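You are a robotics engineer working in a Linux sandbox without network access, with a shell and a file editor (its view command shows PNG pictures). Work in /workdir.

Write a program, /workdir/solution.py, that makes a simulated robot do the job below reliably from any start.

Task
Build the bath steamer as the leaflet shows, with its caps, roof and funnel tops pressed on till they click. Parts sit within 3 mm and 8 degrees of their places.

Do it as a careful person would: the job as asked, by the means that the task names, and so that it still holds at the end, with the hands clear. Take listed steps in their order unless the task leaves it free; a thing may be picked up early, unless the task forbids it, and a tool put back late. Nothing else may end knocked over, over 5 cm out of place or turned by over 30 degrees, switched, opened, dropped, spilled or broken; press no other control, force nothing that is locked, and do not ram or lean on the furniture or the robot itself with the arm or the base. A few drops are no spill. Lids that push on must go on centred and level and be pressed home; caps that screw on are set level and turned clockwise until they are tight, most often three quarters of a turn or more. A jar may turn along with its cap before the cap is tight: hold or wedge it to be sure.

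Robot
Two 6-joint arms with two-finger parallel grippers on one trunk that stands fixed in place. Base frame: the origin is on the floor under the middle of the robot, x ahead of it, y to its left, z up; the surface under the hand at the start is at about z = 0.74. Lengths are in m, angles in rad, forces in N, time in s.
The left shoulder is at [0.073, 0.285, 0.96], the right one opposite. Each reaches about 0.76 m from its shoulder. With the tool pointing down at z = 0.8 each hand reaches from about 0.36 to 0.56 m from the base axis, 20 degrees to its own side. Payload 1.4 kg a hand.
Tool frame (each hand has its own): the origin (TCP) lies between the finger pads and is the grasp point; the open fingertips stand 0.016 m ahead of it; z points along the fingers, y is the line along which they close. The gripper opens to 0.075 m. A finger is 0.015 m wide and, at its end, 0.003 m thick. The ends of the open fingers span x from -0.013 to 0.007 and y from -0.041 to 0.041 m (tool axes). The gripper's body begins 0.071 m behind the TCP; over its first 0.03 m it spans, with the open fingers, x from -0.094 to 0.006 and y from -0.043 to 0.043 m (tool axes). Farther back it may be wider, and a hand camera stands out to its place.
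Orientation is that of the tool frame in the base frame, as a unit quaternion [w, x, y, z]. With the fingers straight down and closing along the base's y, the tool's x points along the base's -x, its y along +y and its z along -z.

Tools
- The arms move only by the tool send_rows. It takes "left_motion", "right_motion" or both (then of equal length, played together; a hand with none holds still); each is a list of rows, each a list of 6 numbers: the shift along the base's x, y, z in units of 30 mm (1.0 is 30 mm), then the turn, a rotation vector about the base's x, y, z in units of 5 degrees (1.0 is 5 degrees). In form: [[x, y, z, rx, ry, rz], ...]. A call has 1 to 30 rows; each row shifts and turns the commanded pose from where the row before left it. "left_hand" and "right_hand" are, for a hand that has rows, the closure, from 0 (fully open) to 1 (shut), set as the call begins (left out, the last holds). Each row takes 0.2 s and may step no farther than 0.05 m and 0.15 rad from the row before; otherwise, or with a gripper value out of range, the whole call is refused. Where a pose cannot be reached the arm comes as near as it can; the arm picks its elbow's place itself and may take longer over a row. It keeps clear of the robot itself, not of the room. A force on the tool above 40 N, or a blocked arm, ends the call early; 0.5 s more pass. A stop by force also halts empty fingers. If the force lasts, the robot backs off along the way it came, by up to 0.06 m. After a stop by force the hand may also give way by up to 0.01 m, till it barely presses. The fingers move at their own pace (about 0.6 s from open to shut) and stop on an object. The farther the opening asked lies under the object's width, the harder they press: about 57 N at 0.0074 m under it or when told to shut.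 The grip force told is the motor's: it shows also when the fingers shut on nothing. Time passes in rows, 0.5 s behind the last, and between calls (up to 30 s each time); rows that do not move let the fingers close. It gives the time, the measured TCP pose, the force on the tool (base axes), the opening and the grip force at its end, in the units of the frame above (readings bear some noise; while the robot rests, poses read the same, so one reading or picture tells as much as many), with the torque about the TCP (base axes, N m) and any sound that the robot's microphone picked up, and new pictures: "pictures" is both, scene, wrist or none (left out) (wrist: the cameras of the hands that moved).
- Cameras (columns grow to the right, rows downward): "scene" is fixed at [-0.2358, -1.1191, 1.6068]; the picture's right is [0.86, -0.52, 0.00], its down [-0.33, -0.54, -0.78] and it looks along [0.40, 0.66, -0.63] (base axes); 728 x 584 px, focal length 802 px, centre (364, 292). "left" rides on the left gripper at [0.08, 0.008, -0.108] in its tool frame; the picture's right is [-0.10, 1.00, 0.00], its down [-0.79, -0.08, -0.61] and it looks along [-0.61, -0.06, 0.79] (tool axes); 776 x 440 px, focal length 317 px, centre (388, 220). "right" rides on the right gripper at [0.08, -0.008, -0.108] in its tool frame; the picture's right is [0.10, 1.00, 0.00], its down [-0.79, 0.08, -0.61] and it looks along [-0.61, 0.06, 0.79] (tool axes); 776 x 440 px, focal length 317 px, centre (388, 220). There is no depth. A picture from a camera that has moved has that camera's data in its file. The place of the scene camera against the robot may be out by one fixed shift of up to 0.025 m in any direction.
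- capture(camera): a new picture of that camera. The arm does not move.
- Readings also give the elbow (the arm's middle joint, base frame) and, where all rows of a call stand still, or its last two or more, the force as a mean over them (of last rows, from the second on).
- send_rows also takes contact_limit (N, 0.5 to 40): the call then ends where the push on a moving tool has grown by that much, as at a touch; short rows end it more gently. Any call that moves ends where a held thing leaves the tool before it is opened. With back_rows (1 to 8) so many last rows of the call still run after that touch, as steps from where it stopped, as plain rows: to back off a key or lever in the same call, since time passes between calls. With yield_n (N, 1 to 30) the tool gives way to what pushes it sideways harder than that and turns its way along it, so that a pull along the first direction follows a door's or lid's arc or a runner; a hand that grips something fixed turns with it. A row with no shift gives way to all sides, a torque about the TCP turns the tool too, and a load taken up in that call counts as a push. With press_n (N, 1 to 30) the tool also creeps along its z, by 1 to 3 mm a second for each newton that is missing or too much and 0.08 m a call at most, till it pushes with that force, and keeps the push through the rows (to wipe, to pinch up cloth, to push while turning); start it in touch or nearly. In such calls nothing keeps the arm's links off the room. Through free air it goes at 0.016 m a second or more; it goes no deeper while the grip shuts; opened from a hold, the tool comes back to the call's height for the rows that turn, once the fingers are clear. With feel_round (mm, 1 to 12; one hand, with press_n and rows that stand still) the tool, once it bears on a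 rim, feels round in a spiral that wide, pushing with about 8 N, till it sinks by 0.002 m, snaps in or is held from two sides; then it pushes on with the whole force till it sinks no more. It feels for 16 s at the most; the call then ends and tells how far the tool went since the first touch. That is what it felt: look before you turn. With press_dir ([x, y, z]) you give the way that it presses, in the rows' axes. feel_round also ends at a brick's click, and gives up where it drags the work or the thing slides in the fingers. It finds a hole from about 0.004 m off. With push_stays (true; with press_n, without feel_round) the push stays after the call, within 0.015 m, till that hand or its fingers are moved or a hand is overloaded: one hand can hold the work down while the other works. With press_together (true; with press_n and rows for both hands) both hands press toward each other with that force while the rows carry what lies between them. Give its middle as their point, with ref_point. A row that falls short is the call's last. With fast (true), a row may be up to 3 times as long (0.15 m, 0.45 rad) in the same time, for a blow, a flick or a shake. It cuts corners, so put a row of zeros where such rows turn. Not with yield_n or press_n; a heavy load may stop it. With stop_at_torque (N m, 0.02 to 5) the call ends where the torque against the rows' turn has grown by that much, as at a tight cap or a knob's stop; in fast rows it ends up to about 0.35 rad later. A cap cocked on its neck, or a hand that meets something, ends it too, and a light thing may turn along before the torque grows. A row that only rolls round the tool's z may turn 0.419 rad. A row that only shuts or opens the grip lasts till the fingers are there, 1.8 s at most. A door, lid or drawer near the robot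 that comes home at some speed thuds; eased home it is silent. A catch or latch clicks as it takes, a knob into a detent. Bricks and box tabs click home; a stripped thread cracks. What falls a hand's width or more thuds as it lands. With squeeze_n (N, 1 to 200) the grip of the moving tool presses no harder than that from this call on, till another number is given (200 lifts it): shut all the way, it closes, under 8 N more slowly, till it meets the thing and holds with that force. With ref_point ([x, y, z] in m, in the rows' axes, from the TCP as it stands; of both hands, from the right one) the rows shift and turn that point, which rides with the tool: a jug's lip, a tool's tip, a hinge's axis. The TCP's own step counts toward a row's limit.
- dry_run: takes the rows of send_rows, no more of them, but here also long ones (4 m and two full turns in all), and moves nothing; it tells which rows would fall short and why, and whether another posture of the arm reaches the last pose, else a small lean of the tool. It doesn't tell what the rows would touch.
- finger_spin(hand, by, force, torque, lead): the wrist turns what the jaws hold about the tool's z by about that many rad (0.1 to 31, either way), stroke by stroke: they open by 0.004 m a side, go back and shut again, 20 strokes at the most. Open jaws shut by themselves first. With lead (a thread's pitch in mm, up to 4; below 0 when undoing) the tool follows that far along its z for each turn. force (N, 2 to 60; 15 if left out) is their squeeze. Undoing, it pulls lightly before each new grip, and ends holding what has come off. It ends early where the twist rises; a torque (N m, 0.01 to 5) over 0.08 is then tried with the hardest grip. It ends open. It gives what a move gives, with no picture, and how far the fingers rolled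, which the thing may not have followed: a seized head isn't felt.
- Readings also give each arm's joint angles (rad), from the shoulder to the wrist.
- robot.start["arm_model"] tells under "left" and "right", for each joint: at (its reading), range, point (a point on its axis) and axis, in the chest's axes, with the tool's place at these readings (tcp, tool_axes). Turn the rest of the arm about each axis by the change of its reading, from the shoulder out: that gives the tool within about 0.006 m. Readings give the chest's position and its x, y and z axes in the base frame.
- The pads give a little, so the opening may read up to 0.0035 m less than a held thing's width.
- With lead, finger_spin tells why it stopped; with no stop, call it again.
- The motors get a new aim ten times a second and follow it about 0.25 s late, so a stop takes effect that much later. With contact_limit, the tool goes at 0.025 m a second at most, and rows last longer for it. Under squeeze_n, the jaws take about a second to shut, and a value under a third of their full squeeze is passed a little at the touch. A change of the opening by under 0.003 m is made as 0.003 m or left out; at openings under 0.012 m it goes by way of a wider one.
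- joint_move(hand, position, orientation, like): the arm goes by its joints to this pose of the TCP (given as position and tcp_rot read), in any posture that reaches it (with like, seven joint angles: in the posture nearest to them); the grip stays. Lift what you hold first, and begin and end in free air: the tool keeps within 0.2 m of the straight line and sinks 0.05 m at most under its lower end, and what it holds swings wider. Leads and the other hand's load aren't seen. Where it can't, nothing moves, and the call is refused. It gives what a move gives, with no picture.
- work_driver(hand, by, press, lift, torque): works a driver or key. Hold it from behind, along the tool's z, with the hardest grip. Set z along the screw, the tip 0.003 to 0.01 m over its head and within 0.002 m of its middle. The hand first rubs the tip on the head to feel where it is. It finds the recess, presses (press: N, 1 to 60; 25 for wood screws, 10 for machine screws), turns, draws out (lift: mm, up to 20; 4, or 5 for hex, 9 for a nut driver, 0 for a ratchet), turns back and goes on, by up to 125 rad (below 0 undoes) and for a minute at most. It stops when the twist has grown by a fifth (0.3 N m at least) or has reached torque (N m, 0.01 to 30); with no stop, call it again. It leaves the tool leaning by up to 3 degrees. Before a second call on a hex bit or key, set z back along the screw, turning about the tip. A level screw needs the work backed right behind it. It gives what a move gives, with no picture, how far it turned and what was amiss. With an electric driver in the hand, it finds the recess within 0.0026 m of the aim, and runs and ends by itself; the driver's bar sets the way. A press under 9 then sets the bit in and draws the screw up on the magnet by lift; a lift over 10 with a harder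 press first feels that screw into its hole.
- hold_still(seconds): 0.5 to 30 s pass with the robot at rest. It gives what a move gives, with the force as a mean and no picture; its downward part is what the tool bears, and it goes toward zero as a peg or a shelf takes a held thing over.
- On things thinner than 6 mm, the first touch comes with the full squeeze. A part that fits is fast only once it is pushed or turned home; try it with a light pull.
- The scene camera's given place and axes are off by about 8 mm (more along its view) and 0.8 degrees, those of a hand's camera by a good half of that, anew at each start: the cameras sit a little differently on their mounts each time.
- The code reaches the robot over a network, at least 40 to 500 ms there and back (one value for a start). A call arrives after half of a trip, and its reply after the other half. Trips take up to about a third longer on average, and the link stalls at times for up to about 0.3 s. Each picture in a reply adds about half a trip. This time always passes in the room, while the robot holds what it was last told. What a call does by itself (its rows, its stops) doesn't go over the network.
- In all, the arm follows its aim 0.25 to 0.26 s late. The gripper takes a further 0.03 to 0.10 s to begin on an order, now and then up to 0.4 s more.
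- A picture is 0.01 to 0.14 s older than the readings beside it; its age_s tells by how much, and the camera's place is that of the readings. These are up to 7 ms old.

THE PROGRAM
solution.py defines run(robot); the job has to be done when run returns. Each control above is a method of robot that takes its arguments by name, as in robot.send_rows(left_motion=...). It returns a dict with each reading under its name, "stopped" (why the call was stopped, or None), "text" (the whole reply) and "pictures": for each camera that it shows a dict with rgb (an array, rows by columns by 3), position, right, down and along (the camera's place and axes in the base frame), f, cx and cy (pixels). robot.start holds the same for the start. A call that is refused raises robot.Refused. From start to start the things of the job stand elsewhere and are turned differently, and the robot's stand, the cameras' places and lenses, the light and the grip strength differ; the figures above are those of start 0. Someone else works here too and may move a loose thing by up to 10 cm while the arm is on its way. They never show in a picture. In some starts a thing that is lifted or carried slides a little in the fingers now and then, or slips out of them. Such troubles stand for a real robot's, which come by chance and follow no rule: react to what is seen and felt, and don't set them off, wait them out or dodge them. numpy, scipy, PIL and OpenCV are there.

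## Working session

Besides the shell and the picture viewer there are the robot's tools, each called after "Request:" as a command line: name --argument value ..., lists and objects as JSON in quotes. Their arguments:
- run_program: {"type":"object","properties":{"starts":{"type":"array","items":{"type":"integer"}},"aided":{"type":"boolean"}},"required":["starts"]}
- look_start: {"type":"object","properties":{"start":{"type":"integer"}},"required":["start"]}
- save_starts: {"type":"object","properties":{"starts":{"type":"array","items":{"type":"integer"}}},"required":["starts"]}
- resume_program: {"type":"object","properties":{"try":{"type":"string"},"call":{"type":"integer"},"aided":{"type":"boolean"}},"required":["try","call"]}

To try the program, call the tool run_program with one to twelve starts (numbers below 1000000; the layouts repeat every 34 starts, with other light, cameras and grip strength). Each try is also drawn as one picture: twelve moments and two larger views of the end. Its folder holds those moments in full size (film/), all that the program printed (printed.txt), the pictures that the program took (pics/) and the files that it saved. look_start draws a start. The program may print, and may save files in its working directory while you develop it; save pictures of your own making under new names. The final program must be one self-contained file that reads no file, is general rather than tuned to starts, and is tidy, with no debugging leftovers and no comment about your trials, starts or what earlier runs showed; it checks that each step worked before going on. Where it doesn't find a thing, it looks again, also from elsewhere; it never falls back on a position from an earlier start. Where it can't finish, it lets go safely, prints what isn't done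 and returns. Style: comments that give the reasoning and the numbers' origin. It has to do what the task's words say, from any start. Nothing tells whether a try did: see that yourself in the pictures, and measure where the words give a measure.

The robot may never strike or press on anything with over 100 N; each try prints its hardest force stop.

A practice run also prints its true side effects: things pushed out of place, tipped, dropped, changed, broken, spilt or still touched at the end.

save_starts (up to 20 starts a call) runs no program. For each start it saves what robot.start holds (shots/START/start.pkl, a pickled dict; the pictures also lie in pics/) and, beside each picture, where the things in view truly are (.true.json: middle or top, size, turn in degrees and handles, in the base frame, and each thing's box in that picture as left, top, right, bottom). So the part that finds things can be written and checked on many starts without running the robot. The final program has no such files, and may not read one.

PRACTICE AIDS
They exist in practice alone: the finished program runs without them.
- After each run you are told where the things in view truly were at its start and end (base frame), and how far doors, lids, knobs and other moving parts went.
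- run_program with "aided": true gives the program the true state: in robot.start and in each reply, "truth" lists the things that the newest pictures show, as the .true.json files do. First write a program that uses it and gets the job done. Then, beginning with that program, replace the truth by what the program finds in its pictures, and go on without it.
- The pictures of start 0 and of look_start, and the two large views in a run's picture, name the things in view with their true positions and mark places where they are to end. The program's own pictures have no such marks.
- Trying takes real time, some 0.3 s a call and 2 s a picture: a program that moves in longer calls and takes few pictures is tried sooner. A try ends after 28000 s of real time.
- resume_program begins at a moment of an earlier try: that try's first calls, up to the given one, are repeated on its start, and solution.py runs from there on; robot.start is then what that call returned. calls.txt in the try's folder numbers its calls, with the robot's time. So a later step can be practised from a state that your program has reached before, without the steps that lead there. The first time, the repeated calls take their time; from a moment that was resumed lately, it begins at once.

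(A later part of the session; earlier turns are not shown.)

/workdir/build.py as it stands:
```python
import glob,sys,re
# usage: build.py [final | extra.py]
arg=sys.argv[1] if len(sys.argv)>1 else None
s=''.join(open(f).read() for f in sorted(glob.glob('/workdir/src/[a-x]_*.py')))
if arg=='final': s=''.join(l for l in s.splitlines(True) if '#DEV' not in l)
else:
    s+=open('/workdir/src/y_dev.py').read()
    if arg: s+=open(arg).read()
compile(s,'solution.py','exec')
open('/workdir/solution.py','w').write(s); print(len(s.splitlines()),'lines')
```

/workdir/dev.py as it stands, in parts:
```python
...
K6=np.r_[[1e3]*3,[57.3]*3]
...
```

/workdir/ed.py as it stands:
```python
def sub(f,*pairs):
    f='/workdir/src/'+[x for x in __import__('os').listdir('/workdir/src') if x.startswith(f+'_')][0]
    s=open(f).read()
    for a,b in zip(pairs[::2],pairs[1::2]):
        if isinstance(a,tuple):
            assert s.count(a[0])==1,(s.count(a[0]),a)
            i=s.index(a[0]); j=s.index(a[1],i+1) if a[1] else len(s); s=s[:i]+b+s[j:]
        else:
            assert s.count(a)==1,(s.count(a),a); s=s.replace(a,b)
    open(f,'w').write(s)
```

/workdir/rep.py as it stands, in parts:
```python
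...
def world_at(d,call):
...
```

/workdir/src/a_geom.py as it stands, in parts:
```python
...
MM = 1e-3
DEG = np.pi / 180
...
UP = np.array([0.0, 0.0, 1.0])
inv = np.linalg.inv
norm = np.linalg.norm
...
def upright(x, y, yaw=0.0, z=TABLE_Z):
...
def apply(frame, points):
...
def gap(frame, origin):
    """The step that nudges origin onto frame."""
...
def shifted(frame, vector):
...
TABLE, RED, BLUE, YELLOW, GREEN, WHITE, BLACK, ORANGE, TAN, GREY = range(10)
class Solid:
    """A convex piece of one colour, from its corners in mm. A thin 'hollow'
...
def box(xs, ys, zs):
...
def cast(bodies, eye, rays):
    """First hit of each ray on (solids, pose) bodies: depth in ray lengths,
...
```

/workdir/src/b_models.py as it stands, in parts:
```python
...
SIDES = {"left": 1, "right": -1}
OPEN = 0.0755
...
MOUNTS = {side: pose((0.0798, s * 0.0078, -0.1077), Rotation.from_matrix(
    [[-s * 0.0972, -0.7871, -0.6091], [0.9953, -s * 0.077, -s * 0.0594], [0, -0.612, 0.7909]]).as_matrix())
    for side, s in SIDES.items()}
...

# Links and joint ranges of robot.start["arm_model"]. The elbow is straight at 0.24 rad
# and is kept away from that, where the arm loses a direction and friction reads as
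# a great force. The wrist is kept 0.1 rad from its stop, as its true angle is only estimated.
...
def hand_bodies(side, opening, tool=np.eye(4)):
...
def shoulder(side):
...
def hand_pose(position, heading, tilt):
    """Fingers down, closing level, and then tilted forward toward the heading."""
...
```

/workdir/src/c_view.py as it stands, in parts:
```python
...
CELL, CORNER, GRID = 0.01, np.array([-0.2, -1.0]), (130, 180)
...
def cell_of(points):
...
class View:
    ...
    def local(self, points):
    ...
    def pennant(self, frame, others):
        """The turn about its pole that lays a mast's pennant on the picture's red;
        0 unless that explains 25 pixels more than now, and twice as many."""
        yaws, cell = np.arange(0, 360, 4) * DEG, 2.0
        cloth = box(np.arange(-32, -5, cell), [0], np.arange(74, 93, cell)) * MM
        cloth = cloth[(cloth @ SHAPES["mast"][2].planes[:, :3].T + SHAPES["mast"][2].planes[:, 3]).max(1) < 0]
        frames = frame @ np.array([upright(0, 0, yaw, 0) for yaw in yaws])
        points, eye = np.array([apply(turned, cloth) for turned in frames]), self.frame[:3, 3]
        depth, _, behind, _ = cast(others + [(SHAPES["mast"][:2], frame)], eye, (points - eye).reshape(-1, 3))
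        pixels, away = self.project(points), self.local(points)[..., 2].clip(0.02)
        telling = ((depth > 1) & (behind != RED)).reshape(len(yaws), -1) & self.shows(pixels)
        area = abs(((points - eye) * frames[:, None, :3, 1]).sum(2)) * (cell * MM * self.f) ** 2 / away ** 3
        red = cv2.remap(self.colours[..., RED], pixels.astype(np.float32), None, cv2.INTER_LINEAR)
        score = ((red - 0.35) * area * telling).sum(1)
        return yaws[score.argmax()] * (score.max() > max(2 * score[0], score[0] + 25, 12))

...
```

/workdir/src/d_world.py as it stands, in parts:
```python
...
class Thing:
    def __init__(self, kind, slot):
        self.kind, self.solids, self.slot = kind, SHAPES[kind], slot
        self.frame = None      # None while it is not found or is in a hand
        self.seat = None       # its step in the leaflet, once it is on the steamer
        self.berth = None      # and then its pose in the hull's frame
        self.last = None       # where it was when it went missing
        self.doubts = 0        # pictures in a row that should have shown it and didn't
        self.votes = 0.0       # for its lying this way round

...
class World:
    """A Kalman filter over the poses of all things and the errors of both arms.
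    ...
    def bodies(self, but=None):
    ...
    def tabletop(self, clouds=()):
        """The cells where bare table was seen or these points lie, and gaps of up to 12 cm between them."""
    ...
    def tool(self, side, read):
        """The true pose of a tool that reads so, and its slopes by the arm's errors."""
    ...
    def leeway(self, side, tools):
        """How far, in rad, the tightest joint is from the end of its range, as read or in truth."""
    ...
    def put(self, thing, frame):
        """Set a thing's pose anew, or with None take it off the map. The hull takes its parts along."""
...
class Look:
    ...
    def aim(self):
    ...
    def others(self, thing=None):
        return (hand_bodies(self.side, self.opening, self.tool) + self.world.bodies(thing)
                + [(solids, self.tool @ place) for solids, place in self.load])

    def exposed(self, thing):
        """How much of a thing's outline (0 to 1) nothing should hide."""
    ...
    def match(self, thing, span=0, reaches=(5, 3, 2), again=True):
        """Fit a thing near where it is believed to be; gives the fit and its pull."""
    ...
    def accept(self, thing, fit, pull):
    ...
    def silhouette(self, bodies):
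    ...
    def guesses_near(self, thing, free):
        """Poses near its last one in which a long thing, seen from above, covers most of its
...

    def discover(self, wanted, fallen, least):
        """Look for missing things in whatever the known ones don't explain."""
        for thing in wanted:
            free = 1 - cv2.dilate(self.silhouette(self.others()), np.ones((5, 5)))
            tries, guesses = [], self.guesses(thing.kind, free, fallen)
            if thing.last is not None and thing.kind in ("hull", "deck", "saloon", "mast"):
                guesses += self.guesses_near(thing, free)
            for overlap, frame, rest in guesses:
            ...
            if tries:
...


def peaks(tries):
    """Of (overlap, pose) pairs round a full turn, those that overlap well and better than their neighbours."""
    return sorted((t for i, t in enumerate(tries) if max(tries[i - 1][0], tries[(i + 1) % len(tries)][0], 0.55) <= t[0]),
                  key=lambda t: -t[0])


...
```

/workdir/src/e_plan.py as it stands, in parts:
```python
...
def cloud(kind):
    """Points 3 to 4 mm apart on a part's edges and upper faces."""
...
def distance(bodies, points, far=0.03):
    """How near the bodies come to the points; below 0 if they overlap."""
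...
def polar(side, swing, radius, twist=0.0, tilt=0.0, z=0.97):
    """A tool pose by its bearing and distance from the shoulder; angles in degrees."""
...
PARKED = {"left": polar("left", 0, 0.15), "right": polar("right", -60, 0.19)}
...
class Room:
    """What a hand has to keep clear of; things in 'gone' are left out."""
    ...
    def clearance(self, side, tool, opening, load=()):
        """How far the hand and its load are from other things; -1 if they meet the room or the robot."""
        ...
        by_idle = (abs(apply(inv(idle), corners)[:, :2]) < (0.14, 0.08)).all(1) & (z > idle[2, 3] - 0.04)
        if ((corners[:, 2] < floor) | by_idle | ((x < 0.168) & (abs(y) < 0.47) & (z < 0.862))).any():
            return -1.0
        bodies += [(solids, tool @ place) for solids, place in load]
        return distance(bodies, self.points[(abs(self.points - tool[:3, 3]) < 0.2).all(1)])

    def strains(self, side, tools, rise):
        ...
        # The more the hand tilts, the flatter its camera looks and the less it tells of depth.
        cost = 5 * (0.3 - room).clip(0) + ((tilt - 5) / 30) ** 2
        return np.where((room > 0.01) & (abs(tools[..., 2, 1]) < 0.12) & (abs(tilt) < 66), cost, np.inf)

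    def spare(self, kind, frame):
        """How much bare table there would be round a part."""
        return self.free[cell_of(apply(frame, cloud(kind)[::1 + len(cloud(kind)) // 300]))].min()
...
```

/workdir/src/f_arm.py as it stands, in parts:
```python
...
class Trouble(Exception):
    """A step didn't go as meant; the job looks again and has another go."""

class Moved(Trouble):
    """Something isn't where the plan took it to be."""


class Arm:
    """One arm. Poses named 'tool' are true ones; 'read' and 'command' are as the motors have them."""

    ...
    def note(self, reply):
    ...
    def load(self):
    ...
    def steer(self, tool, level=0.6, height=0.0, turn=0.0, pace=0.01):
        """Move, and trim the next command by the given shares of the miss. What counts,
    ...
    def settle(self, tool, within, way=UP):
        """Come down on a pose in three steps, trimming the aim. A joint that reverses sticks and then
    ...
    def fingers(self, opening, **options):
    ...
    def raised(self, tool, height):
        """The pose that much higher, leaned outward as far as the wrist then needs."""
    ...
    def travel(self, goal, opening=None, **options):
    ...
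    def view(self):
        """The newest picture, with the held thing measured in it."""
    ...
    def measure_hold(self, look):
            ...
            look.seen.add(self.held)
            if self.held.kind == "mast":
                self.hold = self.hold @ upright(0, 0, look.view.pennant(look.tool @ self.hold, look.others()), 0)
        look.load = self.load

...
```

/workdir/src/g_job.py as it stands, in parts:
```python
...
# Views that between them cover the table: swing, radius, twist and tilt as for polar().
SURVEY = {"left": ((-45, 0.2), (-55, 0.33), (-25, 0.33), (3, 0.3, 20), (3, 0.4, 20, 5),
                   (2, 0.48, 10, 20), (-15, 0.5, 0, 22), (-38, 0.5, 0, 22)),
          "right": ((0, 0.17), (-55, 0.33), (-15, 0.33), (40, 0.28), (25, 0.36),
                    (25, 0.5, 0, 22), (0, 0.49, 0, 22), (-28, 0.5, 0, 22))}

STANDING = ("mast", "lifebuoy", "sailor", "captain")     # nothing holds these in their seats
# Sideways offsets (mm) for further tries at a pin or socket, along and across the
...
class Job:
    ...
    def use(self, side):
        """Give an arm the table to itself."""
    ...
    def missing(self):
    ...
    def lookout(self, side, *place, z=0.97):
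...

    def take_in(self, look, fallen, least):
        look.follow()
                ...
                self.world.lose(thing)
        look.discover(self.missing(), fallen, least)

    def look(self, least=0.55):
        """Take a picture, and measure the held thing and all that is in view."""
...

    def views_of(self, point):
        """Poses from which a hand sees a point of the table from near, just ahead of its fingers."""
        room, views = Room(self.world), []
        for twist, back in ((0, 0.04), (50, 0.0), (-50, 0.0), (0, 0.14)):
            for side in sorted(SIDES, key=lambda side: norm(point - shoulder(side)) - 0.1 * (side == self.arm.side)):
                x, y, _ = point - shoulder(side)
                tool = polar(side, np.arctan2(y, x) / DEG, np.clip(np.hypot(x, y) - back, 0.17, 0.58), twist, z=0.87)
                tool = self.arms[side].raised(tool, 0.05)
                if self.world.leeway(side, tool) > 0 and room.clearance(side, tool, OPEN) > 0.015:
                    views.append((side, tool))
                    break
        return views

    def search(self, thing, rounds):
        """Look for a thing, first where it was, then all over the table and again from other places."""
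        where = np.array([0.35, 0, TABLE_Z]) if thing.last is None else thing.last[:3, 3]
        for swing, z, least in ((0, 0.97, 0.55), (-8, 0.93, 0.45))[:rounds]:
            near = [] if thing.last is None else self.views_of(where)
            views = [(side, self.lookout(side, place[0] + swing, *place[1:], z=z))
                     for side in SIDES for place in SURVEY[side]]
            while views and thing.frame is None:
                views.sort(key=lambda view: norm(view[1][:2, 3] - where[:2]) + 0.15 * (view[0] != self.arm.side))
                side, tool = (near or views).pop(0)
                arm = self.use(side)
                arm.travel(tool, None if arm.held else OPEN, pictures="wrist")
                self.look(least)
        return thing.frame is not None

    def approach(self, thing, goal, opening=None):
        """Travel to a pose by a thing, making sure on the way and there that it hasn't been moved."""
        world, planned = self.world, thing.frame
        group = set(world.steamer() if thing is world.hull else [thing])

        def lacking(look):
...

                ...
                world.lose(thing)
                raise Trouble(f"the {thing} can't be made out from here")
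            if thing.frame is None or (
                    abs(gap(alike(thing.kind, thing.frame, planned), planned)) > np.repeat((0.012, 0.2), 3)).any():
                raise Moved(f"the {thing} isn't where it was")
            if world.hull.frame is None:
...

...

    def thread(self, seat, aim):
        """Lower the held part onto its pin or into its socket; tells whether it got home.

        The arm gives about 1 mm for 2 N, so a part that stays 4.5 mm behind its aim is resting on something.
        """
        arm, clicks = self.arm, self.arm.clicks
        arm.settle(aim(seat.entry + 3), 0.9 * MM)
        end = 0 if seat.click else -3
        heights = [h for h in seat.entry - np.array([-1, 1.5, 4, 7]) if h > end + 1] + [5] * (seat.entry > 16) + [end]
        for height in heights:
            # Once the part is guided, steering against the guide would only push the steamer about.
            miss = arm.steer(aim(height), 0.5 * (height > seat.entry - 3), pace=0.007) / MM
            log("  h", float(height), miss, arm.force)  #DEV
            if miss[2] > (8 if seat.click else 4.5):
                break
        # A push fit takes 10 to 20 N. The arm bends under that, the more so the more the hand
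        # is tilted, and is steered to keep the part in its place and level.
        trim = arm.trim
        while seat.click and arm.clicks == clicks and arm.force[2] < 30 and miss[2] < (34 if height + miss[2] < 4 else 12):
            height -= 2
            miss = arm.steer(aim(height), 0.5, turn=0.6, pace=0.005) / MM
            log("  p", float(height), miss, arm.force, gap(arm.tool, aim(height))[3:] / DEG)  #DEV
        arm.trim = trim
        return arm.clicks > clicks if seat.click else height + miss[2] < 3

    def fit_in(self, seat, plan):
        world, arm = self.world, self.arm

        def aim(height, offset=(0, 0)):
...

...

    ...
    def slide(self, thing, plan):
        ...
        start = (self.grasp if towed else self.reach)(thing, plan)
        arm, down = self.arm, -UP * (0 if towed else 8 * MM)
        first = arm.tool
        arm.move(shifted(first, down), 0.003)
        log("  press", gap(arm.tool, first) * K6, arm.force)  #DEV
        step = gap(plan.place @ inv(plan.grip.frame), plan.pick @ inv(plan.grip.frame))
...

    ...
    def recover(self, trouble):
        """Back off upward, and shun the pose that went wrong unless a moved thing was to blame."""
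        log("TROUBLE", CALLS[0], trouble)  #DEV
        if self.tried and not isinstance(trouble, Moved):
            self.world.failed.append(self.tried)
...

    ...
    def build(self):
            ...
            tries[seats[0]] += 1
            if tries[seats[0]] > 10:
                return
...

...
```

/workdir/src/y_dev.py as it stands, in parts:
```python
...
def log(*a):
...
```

```bash
cd /workdir && cat > st.py <<'EOF'
import sys,re,numpy as np,collections
num=lambda s:[float(x) for x in re.findall(r'-?\d+\.\d*',s)]
D=collections.defaultdict(list)
for d in sys.argv[1:]:
    kind=None; seq=[]
    for l in open(d+'/log.txt'):
        m=re.match(r'([a-z ]+) (left|right) .* call (\d+) \[(-?\d+), (-?\d+)',l)
        if m: kind=m[1]; tilt=int(m[5]); seq=[]
        elif re.match(r'  [hp] ',l): v=num(l); seq.append((v[0]+v[3],v[6],v[1],v[2],v[0]))
        elif l.startswith(('  JAM','  sits')) and seq:
            s=np.array(seq); i=np.flatnonzero(s[:,1]>7)
            h=np.interp(7,s[max(i[0]-1,0):i[0]+1,1],s[max(i[0]-1,0):i[0]+1,0]) if len(i) else np.nan
            D[kind].append('%s%s:%.1f/%d'%('*' if 'JAM' in l else '',d.split('t')[-1],s[i[0],0] if len(i) else np.nan,s[-1,1])); seq=[]
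for k in ('cap','funnel top','roof'): print(k,' '.join(D[k]))
for k in D: print(k,len(D[k]),sum('*' in x for x in D[k]),end='; ')
EOF
python3 st.py runs/023_start* runs/020_start*; echo; grep -E "^  sits|^[a-z ]+ (left|right) " runs/023_start16/log.txt | awk '/sits/{print k, $0; next} {k=$1" "$2" "$3}' | cut -c1-75; python3 - <<'EOF'
from rep import *
for d in sorted(glob.glob('runs/023_start*')):
    W,c=world_at(d,2000)
    print(d[-7:],*[gap(c['arms'][s][0],MOUNTS[s])*K6 for s in SIDES])
EOF
```

```text
cap 10:-2.2/9 10:0.1/9 11:nan/6 11:-0.1/9 12:nan/6 12:nan/6 13:nan/6 13:-1.6/8 14:0.1/11 14:-1.4/11 15:-0.7/7 15:-0.9/11 16:-0.3/8 16:0.2/12 17:nan/6 17:1.5/8 21:-1.6/7 21:-0.5/11 38:-0.7/9 38:-1.3/13 39:0.1/13 39:-0.5/6 9:0.0/10 9:-0.4/9 23:-0.8/5 23:-1.7/8 26:-2.4/7 26:-0.4/10 29:-1.7/11 29:-0.3/6 33:-2.6/10 33:-0.7/9 5:-0.1/8 5:-0.5/9 8:nan/7 8:-2.1/11
funnel top 10:0.9/18 10:0.0/13 11:1.6/15 11:1.8/17 12:1.8/13 12:2.2/17 13:1.8/15 13:1.8/15 14:1.2/15 14:2.0/14 15:1.2/16 15:1.6/18 *16:11.0/30 16:2.9/13 16:2.5/13 17:2.0/14 17:2.0/14 38:0.2/16 38:1.4/15 39:1.0/12 39:1.7/14 9:0.9/13 9:1.0/14 23:-0.4/14 23:-0.9/17 26:0.3/16 26:0.1/14 29:0.2/16 29:0.7/18 33:0.5/16 33:-0.4/16 5:1.3/17 5:1.3/11 8:1.3/13 8:1.2/16
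roof 10:1.0/18 11:1.0/14 12:0.4/18 13:0.5/13 15:1.3/15 *16:7.3/32 *16:7.0/31 16:1.8/18 17:1.2/20 38:0.9/17 39:0.9/18 9:0.9/16 23:0.5/16 26:-0.3/17 29:-0.2/18 33:0.2/16 5:0.3/15 8:0.3/17
wheel 18 0; cap 36 0; saloon 18 1; deck 17 0; red ring 34 0; blue ring 34 0; white ring 34 0; funnel top 35 1; wheelhouse 17 0; roof 18 2; mast 20 0; lifebuoy 16 0; sailor 16 0; captain 18 2; 
wheel left 2.26   sits [ 0.2 -0.4 -0.5  1.5 -0.  -0. ] 0
cap right 0.29   sits [ 0.3  0.3  0.  -0.   0.  -0.2] 0
cap right 2.71   sits [ 3.5  0.7 -0.4 -0.  -0.1 -2.4] 0
saloon left 2.18   sits [ 0.6 -0.7 -0.1 -0.   0.  -0.2] 0
deck left 2.13   sits [ 0.4  1.7  0.   0.2  0.  -0.2] 0
deck right 0.59   sits [-0.5 -0.1 -0.3  0.1 -0.   0.2] 0
red ring right   sits [ 0.9  0.2  0.4 -0.   0.  -0.5] 0
blue ring right   sits [-0.2  0.3  0.1 -0.  -0.   0.1] 0
white ring right   sits [ 0.1 -0.6  0.3 -0.1  0.  -0.7] 0
white ring right   sits [ 0.2 -0.3  0.5  0.  -0.  -0.5] 0
blue ring right   sits [ 0.8 -0.1  0.3  0.  -0.   1. ] 0
red ring right   sits [ 0.4  0.1  0.5 -0.   0.  -0.6] 0
funnel top right   sits [ 1.  -1.2  0.3  0.   0.   0.3] 0
funnel top right   sits [-0.  -0.3  0.3  0.   0.  -0.8] 0
wheelhouse right 0.10   sits [ 0.3 -0.8  0.5  0.1 -0.  -0.1] 0
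roof right 0.44   sits [ 1.7 -0.  -0.1  0.   0.  -1.1] 0
roof right 0.46   sits [ 0.3 -0.1  0.   0.  -0.  -0.6] 0
mast right 1.02   sits [ 0.2 -0.1  0.  -0.1 -0.2  2.5] 0
lifebuoy right 2.56   sits [-0.2  0.2  0.7  0.1 -0.   0.2] 0
sailor right 0.85   sits [0.1 0.9 0.2 0.  0.  0.3] 0
captain right 3.10   sits [ 1.8 -1.2  0.2 -0.  -0.1  0.4] 0
start10 [-6.435 -3.267  4.443  0.344  0.206 -0.405] [ 5.939  0.262 -8.817 -0.01   0.161 -0.062]
start11 [-2.794 -2.305 -4.563 -0.001 -0.135 -0.129] [ 5.699  1.554 -5.379  0.31  -0.156 -0.254]
start12 [ 2.734 -0.166 -2.841 -0.07   0.072 -0.106] [-4.131  1.16   7.778  0.267 -0.062 -0.107]
start13 [ 1.755  1.947  1.136 -0.133  0.084  0.186] [-7.156  3.107  7.367  0.092  0.075 -0.137]
start14 [-1.26   2.883  1.682  0.199 -0.071  0.103] [-3.217  2.746  2.128  0.458  0.153 -0.031]
start15 [0.426 6.74  4.345 0.149 0.255 0.033] [-1.714 -2.313  0.478 -0.247  0.281  0.344]
start16 [-3.363 -2.337 -2.759 -0.024  0.233 -0.088] [  3.85    1.774 -10.407  -0.159   0.128   0.031]
start17 [-0.721  1.951  2.728 -0.184 -0.233 -0.234] [-0.732 -2.523 -9.528 -0.284  0.063  0.008]
start21 [-3.695  1.333  9.68  -0.379 -0.141 -0.369] [ 3.374  3.635  3.512  0.12  -0.067 -0.204]
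start38 [-2.003 -1.168  0.385 -0.108 -0.097 -0.17 ] [-1.479  3.025  1.439  0.323  0.111 -0.278]
start39 [-5.088 -3.541  3.255 -0.154 -0.034 -0.779] [ 1.909  4.377  0.263  0.052  0.015 -0.104]
_start9 [-3.17   3.679 -0.413 -0.21   0.227  0.34 ] [ 2.649  3.752 -3.85   0.108  0.288  0.055]
```

```bash
cd /workdir && cat > /tmp/e5.py <<'EOF'
from ed import sub
sub('b','''
# Links and joint ranges''','''# The shelf that carries the arms, from hand pictures. It can hide the table's near edge.
SHELF = [Solid(box((-100, 178), (-410, 410), (815, 856)), GREY, vague=True)]

# Links and joint ranges''')
sub('f',('            if self.held.kind == "mast":\n','        look.load = self.load'),'',
('class Moved(','class Arm'),'')
sub('c','''        score = ((red - 0.35) * area * telling).sum(1)
''','''        score = ((red - 0.35) * area * telling).sum(1) * (telling.mean(1) > 0.6)
''','''        return yaws[score.argmax()] * (score.max() >''','''        return yaws[score.argmax()] * (score.max() >''')
sub('d','''self.opening, self.tool) + self.world.bodies(thing)
''','''self.opening, self.tool) + self.world.bodies(thing) + [(SHELF, np.eye(4))]
''')
sub('e','''        if ((corners[:, 2] < floor) | by_idle | ((x < 0.168) & (abs(y) < 0.47) & (z < 0.862))).any():
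            return -1.0
        bodies += [(solids, tool @ place) for solids, place in load]
        return distance(bodies, self.points[(abs(self.points - tool[:3, 3]) < 0.2).all(1)])
''','''        by_shelf = np.max([x - 0.168, abs(y) - 0.47, z - 0.862], 0).min()
        if by_shelf < 0 or ((corners[:, 2] < floor) | by_idle).any():
            return -1.0
        bodies += [(solids, tool @ place) for solids, place in load]
        near = self.points[(abs(self.points - tool[:3, 3]) < 0.2).all(1)]
        return distance(bodies, near, min(MM + 0.4 * by_shelf, 0.03))
''',
'''        cost = 5 * (0.3 - room).clip(0) + ((tilt - 5) / 30) ** 2
''','''        cost = 5 * (0.3 - room).clip(0) + ((tilt - 5) / 30) ** 2
        # And if the camera is over the robot's shelf, that hides what the fingers go for.
        sight = (tools @ np.r_[0.75 * MOUNTS[side][:3, 3], 1])[..., 0]
        cost += 1.5 * ((0.195 - sight) / 0.02).clip(0, 1) * (abs(tools[..., 1, 3]) < 0.47)
''')
import re
p='/workdir/src/g_job.py'; s=open(p).read().replace('raise Moved(','raise Trouble(').replace(' and not isinstance(trouble, Moved)','').replace(' unless a moved thing was to blame',''); open(p,'w').write(s)
EOF
PYTHONPATH=/workdir python3 /tmp/e5.py; cat > t_cov.py <<'EOF'
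from dev import *
W=World()
class R: pass
def arm(side):
    a=Arm.__new__(Arm); a.world=W; a.side=side; return a
views=[(s,PARKED[s],.03) for s in SIDES]+[(s,arm(s).raised(polar(s,*p,z=.87),.1),OPEN) for s in SIDES for p in SURVEY[s]]
xs=np.arange(.2,.85,.03); ys=np.arange(.42,-.8,-.03)
G=box(xs,ys,[0]); cnt=np.zeros(len(G),int)
for s,T,o in views:
    C=T@MOUNTS[s]; ok=np.ones(len(G),bool)
    for c in box((-.012,.012),(-.012,.012),(.74,.786)):
        l=apply(inv(C),G+c); px=l[:,:2]/l[:,2:]*317
        ok&=(l[:,2]>0)&(abs(px)<(380,210)).all(1)&(norm(l,axis=1)<.42)
        ok&=cast(hand_bodies(s,o,T)+[(SHELF,np.eye(4))],C[:3,3],G+c-C[:3,3])[0]>1
    cnt+=ok
for x,r in list(zip(xs,cnt.reshape(len(xs),-1)))[::-1]: print('%.2f'%x,''.join(map(str,r)))
print('y from .42 to',ys[-1])
EOF
python3 t_cov.py; python3 - <<'EOF'
import json,glob,numpy as np
P=[]
for s in range(34):
    seen={}
    for f in glob.glob(f'/workdir/shots/{s}/pics/*.true.json'):
        j=json.load(open(f))
        for t in (j if isinstance(j,list) else j.get('things')):
            if 'centre' in t and t['centre'][2]<.81 and t['centre'][2]>.742: seen[tuple(t['centre'])]=t['name']
    P+=list(seen)
P=np.array(P); print(len(P),np.percentile(P[:,0],[0,1,5,95,99,100]),np.percentile(P[:,1],[0,1,5,95,99,100]))
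EOF
```

```text
0.83 00000000000000000000000000000000000000000
0.80 00000000000000000000000000000000000000000
0.77 00000000000000000000000000000000000000000
0.74 00000000000000000000000000000000000000000
0.71 00000011100000000000000111100000000000000
0.68 01122222111100000111221111111000000000000
0.65 11112222221110011112221111122221111000000
0.62 11112112222223221122111111122222111100000
0.59 12222222011133322321111000000111111110000
0.56 11111111110123332110000000000000111111000
0.53 11111111111111221122011100111000001111100
0.50 11223222122111002222111212111110000001100
0.47 22233332112210011222212222211100000000010
0.44 12332222223220011123333221111101100000000
0.41 11112222233221112113433221112222220000000
0.38 11111333323223222222442322112222221100000
0.35 11123322212223433222122112211222222110000
0.32 22222212222323443312111112222222222111000
0.29 21111222222333443222211112222222111111100
0.26 11111122222135432232111111222222111111000
0.23 11111112222123322321111111122222221110000
0.20 00000000000002222210000000000111111111100
y from .42 to -0.7799999999999989
544 [0.194   0.21029 0.25175 0.65485 0.72671 0.765  ] [-0.691   -0.63414 -0.55385  0.26225  0.35498  0.446  ]
```

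```bash
cd /workdir && cat > t_cov2.py <<'EOF'
from dev import *
W=World(); W.bare[:]=True; room=Room(W)
def arm(side):
    a=Arm.__new__(Arm); a.world=W; a.side=side; return a
xs=np.arange(.2,.8,.03); ys=np.arange(.45,-.76,-.03)
G=box(xs,ys,[0])
reach=np.min([norm(G[:,:2]-shoulder(s)[:2],axis=1) for s in SIDES],0); wt=(reach<.73)*1.0*np.where(reach>.62,.5,1)
def cov(s,T,o):
    C=T@MOUNTS[s]; ok=np.ones(len(G))
    for c in box((-.012,.012),(-.012,.012),(.74,.786)):
        l=apply(inv(C),G+c); px=l[:,:2]/l[:,2:]*317
        ok*=(l[:,2]>0)&(abs(px)<(370,200)).all(1)
        ok*=cast(hand_bodies(s,o,T)+[(SHELF,np.eye(4))],C[:3,3],G+c-C[:3,3])[0]>1
    return ok*np.clip((.54-norm(l,axis=1))/.16,0,1)
def corners(s,T): return np.concatenate([apply(f,x.corners) for so,f in hand_bodies(s,OPEN,T) for x in so])
look=lambda s,p:arm(s).raised(polar(s,*p,z=.87),.1)
old=[(s,p) for s in SIDES for p in SURVEY[s]]
ext=np.concatenate([corners(s,look(s,p)) for s,p in old]); hi,lo=ext.max(0),ext.min(0); print(hi,lo)
base=sum(cov(s,PARKED[s],.03) for s in SIDES)
C=[]
for s in SIDES:
  for sw in range(-65,50,10) if s=='right' else range(-65,6,10):
    for r in (.17,.22,.28,.34,.42,.5):
      for tw in (-90,-60,-30,0,30,60,90):
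        p=(sw,r,tw,22 if r>.45 else 8 if r>.4 else 0)
        if r>.36 and abs(tw)>30: continue
        T=look(s,p); c=corners(s,T)
        if W.leeway(s,T)>.03 and (c.max(0)[:2]<=hi[:2]+.003).all() and c[:,1].min()>lo[1]-.02 and c[:,0].min()>.08 and room.clearance(s,T,OPEN)>0: C.append(((s,p),cov(s,T,OPEN)))
print(len(C)); M=np.array([c for _,c in C])
val=lambda n:((1-.2**n)*wt).sum(-1)/wt.sum()
print('old',val(base+sum(cov(s,look(s,p),OPEN) for s,p in old)))
rng=np.random.default_rng(0); best=(0,)
pen=np.array([abs(p[2])*1e-5 for (s,p),_ in C])
for rep in range(30):
    S=list(rng.integers(len(C),size=16))
    for it in range(6):
        for k in range(len(S)): S[k]=(val(base+M[S].sum(0)-M[S[k]]+M)-pen).argmax()
    best=max(best,(val(base+M[S].sum(0)),sorted(S)))
print(best[0],[C[k][0] for k in best[1]])
cnt=(base+M[best[1]].sum(0)).round().astype(int)
for x,r in list(zip(xs,cnt.reshape(len(xs),-1)))[::-1]: print('%.2f'%x,''.join(map(str,r)))
EOF
python3 t_cov2.py
```

```text
[0.621 0.409 1.198] [ 0.123 -0.682  0.954]
570
old 0.8984002028219602
0.9704012746049516 [('left', (-35, 0.22, 60, 0)), ('left', (-15, 0.5, 0, 22)), ('left', (-5, 0.22, -30, 0)), ('left', (-5, 0.34, 90, 0)), ('left', (-5, 0.42, -30, 8)), ('left', (-5, 0.42, 0, 8)), ('right', (-45, 0.22, 30, 0)), ('right', (-45, 0.28, 0, 0)), ('right', (-45, 0.28, 60, 0)), ('right', (-35, 0.42, -30, 8)), ('right', (-25, 0.28, 60, 0)), ('right', (-15, 0.42, 0, 8)), ('right', (-15, 0.5, 0, 22)), ('right', (15, 0.34, 30, 0)), ('right', (15, 0.34, 60, 0)), ('right', (15, 0.5, 0, 22))]
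0.80 00111111111100000000111111111111100000000
0.77 11111211111111010111111111111111111000000
0.74 11112221122211101111122222222222111010000
0.71 11222322222222111112223322232222221111000
0.68 22122322323222222222333442232222222111100
0.65 22222333432222332222234442222333322221110
0.62 12322333432233333333333233233333322221111
0.59 11333333323433333333223332222123432322121
0.56 11124333333322333223222343323233333222322
0.53 22223333233323323322332333342224433332221
0.50 12223343333333333322223433432343433433222
0.47 22222223333334343332223322233344544443322
0.44 22223223332224433333223332233343335443332
0.41 23223333232333322233222323334443344333211
0.38 23322443223343333233233323434555543333311
0.35 22322342233234444332333213334555442333332
0.32 12233342332223333332343233435554432333333
0.29 22334443332233333333333333444544433344221
0.26 23333443333333322333233333344344433333332
0.23 23333343333322233233233333333333433323332
0.20 12222211211111222222222222211222232222332
```

```bash
cd /workdir && cat > /tmp/e6.py <<'EOF'
from ed import sub
sub('d',
'''        self.votes = 0.0  ''','''        self.glimpses = 0      # pictures that showed it since, but too poorly to go by
        self.votes = 0.0  ''',
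('    def discover(self','\n\ndef peaks'),
'''    def discover(self, wanted, astray, least):
        """Look for missing things in whatever the known ones don't explain. One that has gone
        astray may also have fallen over, and only a near and open view can tell how it lies."""
        world, self.view.tabletop = self.world, np.ones(GRID)
        for thing in wanted:
            free = 1 - cv2.dilate(self.silhouette(self.others()), np.ones((5, 5)))
            table = world.tabletop([] if thing.last is None else [apply(thing.last, cloud(thing.kind))])
            tries, guesses = [], self.guesses(thing.kind, free, astray)
            if thing.last is not None and thing.kind in ("hull", "deck", "saloon", "mast"):
                guesses += self.guesses_near(thing, free)
            for overlap, frame, rest in guesses:
                if astray and table[cell_of(apply(frame, cloud(thing.kind)))].mean() < 0.5:
                    continue
                world.put(thing, frame)
                fit, pull = self.match(thing, 0, (10, 6, 3, 2))
                if fit.share * overlap ** 0.5 > least:       # an upright part is likelier than a fallen one
                    tries.append((fit.support * fit.share * overlap * (0.8 if rest else 1), thing.frame, fit, pull))
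                note(self, thing, fit, -overlap)  #DEV
                world.put(thing, None)
            if not tries:
                continue
            _, frame, fit, pull = max(tries, key=lambda t: t[0])
            world.put(thing, frame)
            if astray and thing.glimpses < 3 and (norm(self.view.local(frame[:3, 3])) > 0.37
                                                  or self.exposed(thing) < (0.5 if thing is world.hull else 0.85)):
                world.put(thing, None)
                thing.last, thing.glimpses = fit.frame, thing.glimpses + 1
                log("glimpse", thing, fit.share, frame[:3, 3] * 1e3, frame[2, 2])  #DEV
            else:
                thing.last, thing.glimpses = None, 0
                log("found", thing, fit.share, frame[:3, 3] * 1e3, frame[2, 2])  #DEV
                self.accept(thing, fit, pull)
''')
sub('g',
('SURVEY = {','STANDING ='),
'''SURVEY = {"left": ((-5, 0.22, -30), (-45, 0.33), (-35, 0.22, 60), (-5, 0.34, 90), (-5, 0.42, 0, 8),
                   (-5, 0.42, -30, 8), (-15, 0.5, 0, 22)),
          "right": ((-45, 0.22, 30), (-45, 0.28), (-35, 0.42, -30, 8), (-15, 0.42, 0, 8), (-15, 0.5, 0, 22),
                    (15, 0.5, 0, 22), (15, 0.34, 30), (15, 0.34, 60), (-25, 0.28, 60), (-45, 0.28, 60))}
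''',
'def take_in(self, look, fallen, least):','def take_in(self, look, astray, least):','self.missing(), fallen, least)','self.missing(), astray, least)',
('    def views_of(self','    def approach('),
'''    def views_of(self, point):
        """Poses from which a hand sees a point from near and from different sides, if possible just ahead of its fingers."""
        room, views = Room(self.world), []
        sides = sorted(SIDES, key=lambda side: norm(point - shoulder(side)) - 0.1 * (side == self.arm.side))
        for twist in np.array([0, 50, -50, 90, -90]) * DEG:
            for back, side in itertools.product((0.03, 0.08, 0.13, 0.18), sides):
                x, y, _ = point - shoulder(side)
                heading = np.arctan2(y, x) + twist
                tool = hand_pose(apply(upright(*point[:2], heading, 0.87), (-back, 0, 0)), heading, 0)
                tool = self.arms[side].raised(tool, 0.05)
                if self.world.leeway(side, tool) > 0 and room.clearance(side, tool, OPEN) > 0.012:
                    views.append((side, tool))
                    break
        return views

    def search(self, thing, rounds):
        """Look for a thing, first where it was or is glimpsed, then all over the table and again from other places."""
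        thing.glimpses = 0
        for swing, z, least in ((0, 0.97, 0.55), (-8, 0.93, 0.45))[:rounds]:
            where, near = np.array([0.35, 0, 1.0]), []
            views = [(side, self.lookout(side, place[0] + swing, *place[1:], z=z))
                     for side in SIDES for place in SURVEY[side]]
            while views and thing.frame is None:
                if thing.last is not None and norm(thing.last[:3, 3] - where) > 0.04:
                    where, near = thing.last[:3, 3], self.views_of(thing.last[:3, 3])
                views.sort(key=lambda view: norm(view[1][:2, 3] - where[:2]) + 0.15 * (view[0] != self.arm.side))
                side, tool = (near or views).pop(0)
                arm = self.use(side)
                arm.travel(tool, None if arm.held else OPEN, pictures="wrist")
                self.look(least)
        return thing.frame is not None

''',
('    def thread(self','    def fit_in('),
'''    def thread(self, seat, aim):
        """Lower the held part onto its pin or into its socket; tells whether it got home.

        The arm gives about 1 mm for 2 N, so a part that stays 4.5 mm behind its aim is resting on something.
        """
        arm, clicks = self.arm, self.arm.clicks
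        arm.settle(aim(seat.entry + 3), 0.9 * MM)
        end, idle = 0 if seat.click else -3, arm.force[2]
        heights = [h for h in seat.entry - np.array([-1, 1.5, 4, 7]) if h > end + 1] + [5] * (seat.entry > 16) + [end]
        for height in heights:
            # Once the part is guided, steering against the guide would only push the steamer about.
            miss = arm.steer(aim(height), 0.5 * (height > seat.entry - 3), pace=0.007) / MM
            log("  h", float(height), miss, arm.force)  #DEV
            if height + miss[2] > seat.entry - 2 and (miss[2] > 4.5 or (miss[2] > 2.5 and arm.force[2] > idle + 9)):
                return False
            if miss[2] > (8 if seat.click else 4.5):
                break
        # A push fit takes 10 to 20 N. The arm bends under that, the more so the more the hand
        # is tilted, and is steered to keep the part in its place and level.
        trim = arm.trim
        while seat.click and arm.clicks == clicks and arm.force[2] < 30 and miss[2] < (34 if height + miss[2] < 4 else 12):
            height -= 2
            miss = arm.steer(aim(height), 0.5, turn=0.6, pace=0.005) / MM
            log("  p", float(height), miss, arm.force, gap(arm.tool, aim(height))[3:] / DEG)  #DEV
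        arm.trim = trim
        return arm.clicks > clicks if seat.click else height + miss[2] < 3

''',
('        arm, down = self.arm, -UP','        log("  press"'),
'''        arm, first, down = self.arm, self.arm.tool, np.zeros(3)
        # Friction lifts a hand that is drawn in by up to 6 mm, so it is aimed well below what it touches.
        while not towed and down[2] > -0.024 and arm.force[2] < 12 and gap(arm.tool, first)[2] - down[2] < 0.012:
            down -= UP * 3 * MM
            arm.steer(shifted(first, down), 0.5)
''',
'if tries[seats[0]] > 10:','if tries[seats[0]] > 16:')
EOF
PYTHONPATH=/workdir python3 /tmp/e6.py; python3 build.py
```

```text
2013 lines
```

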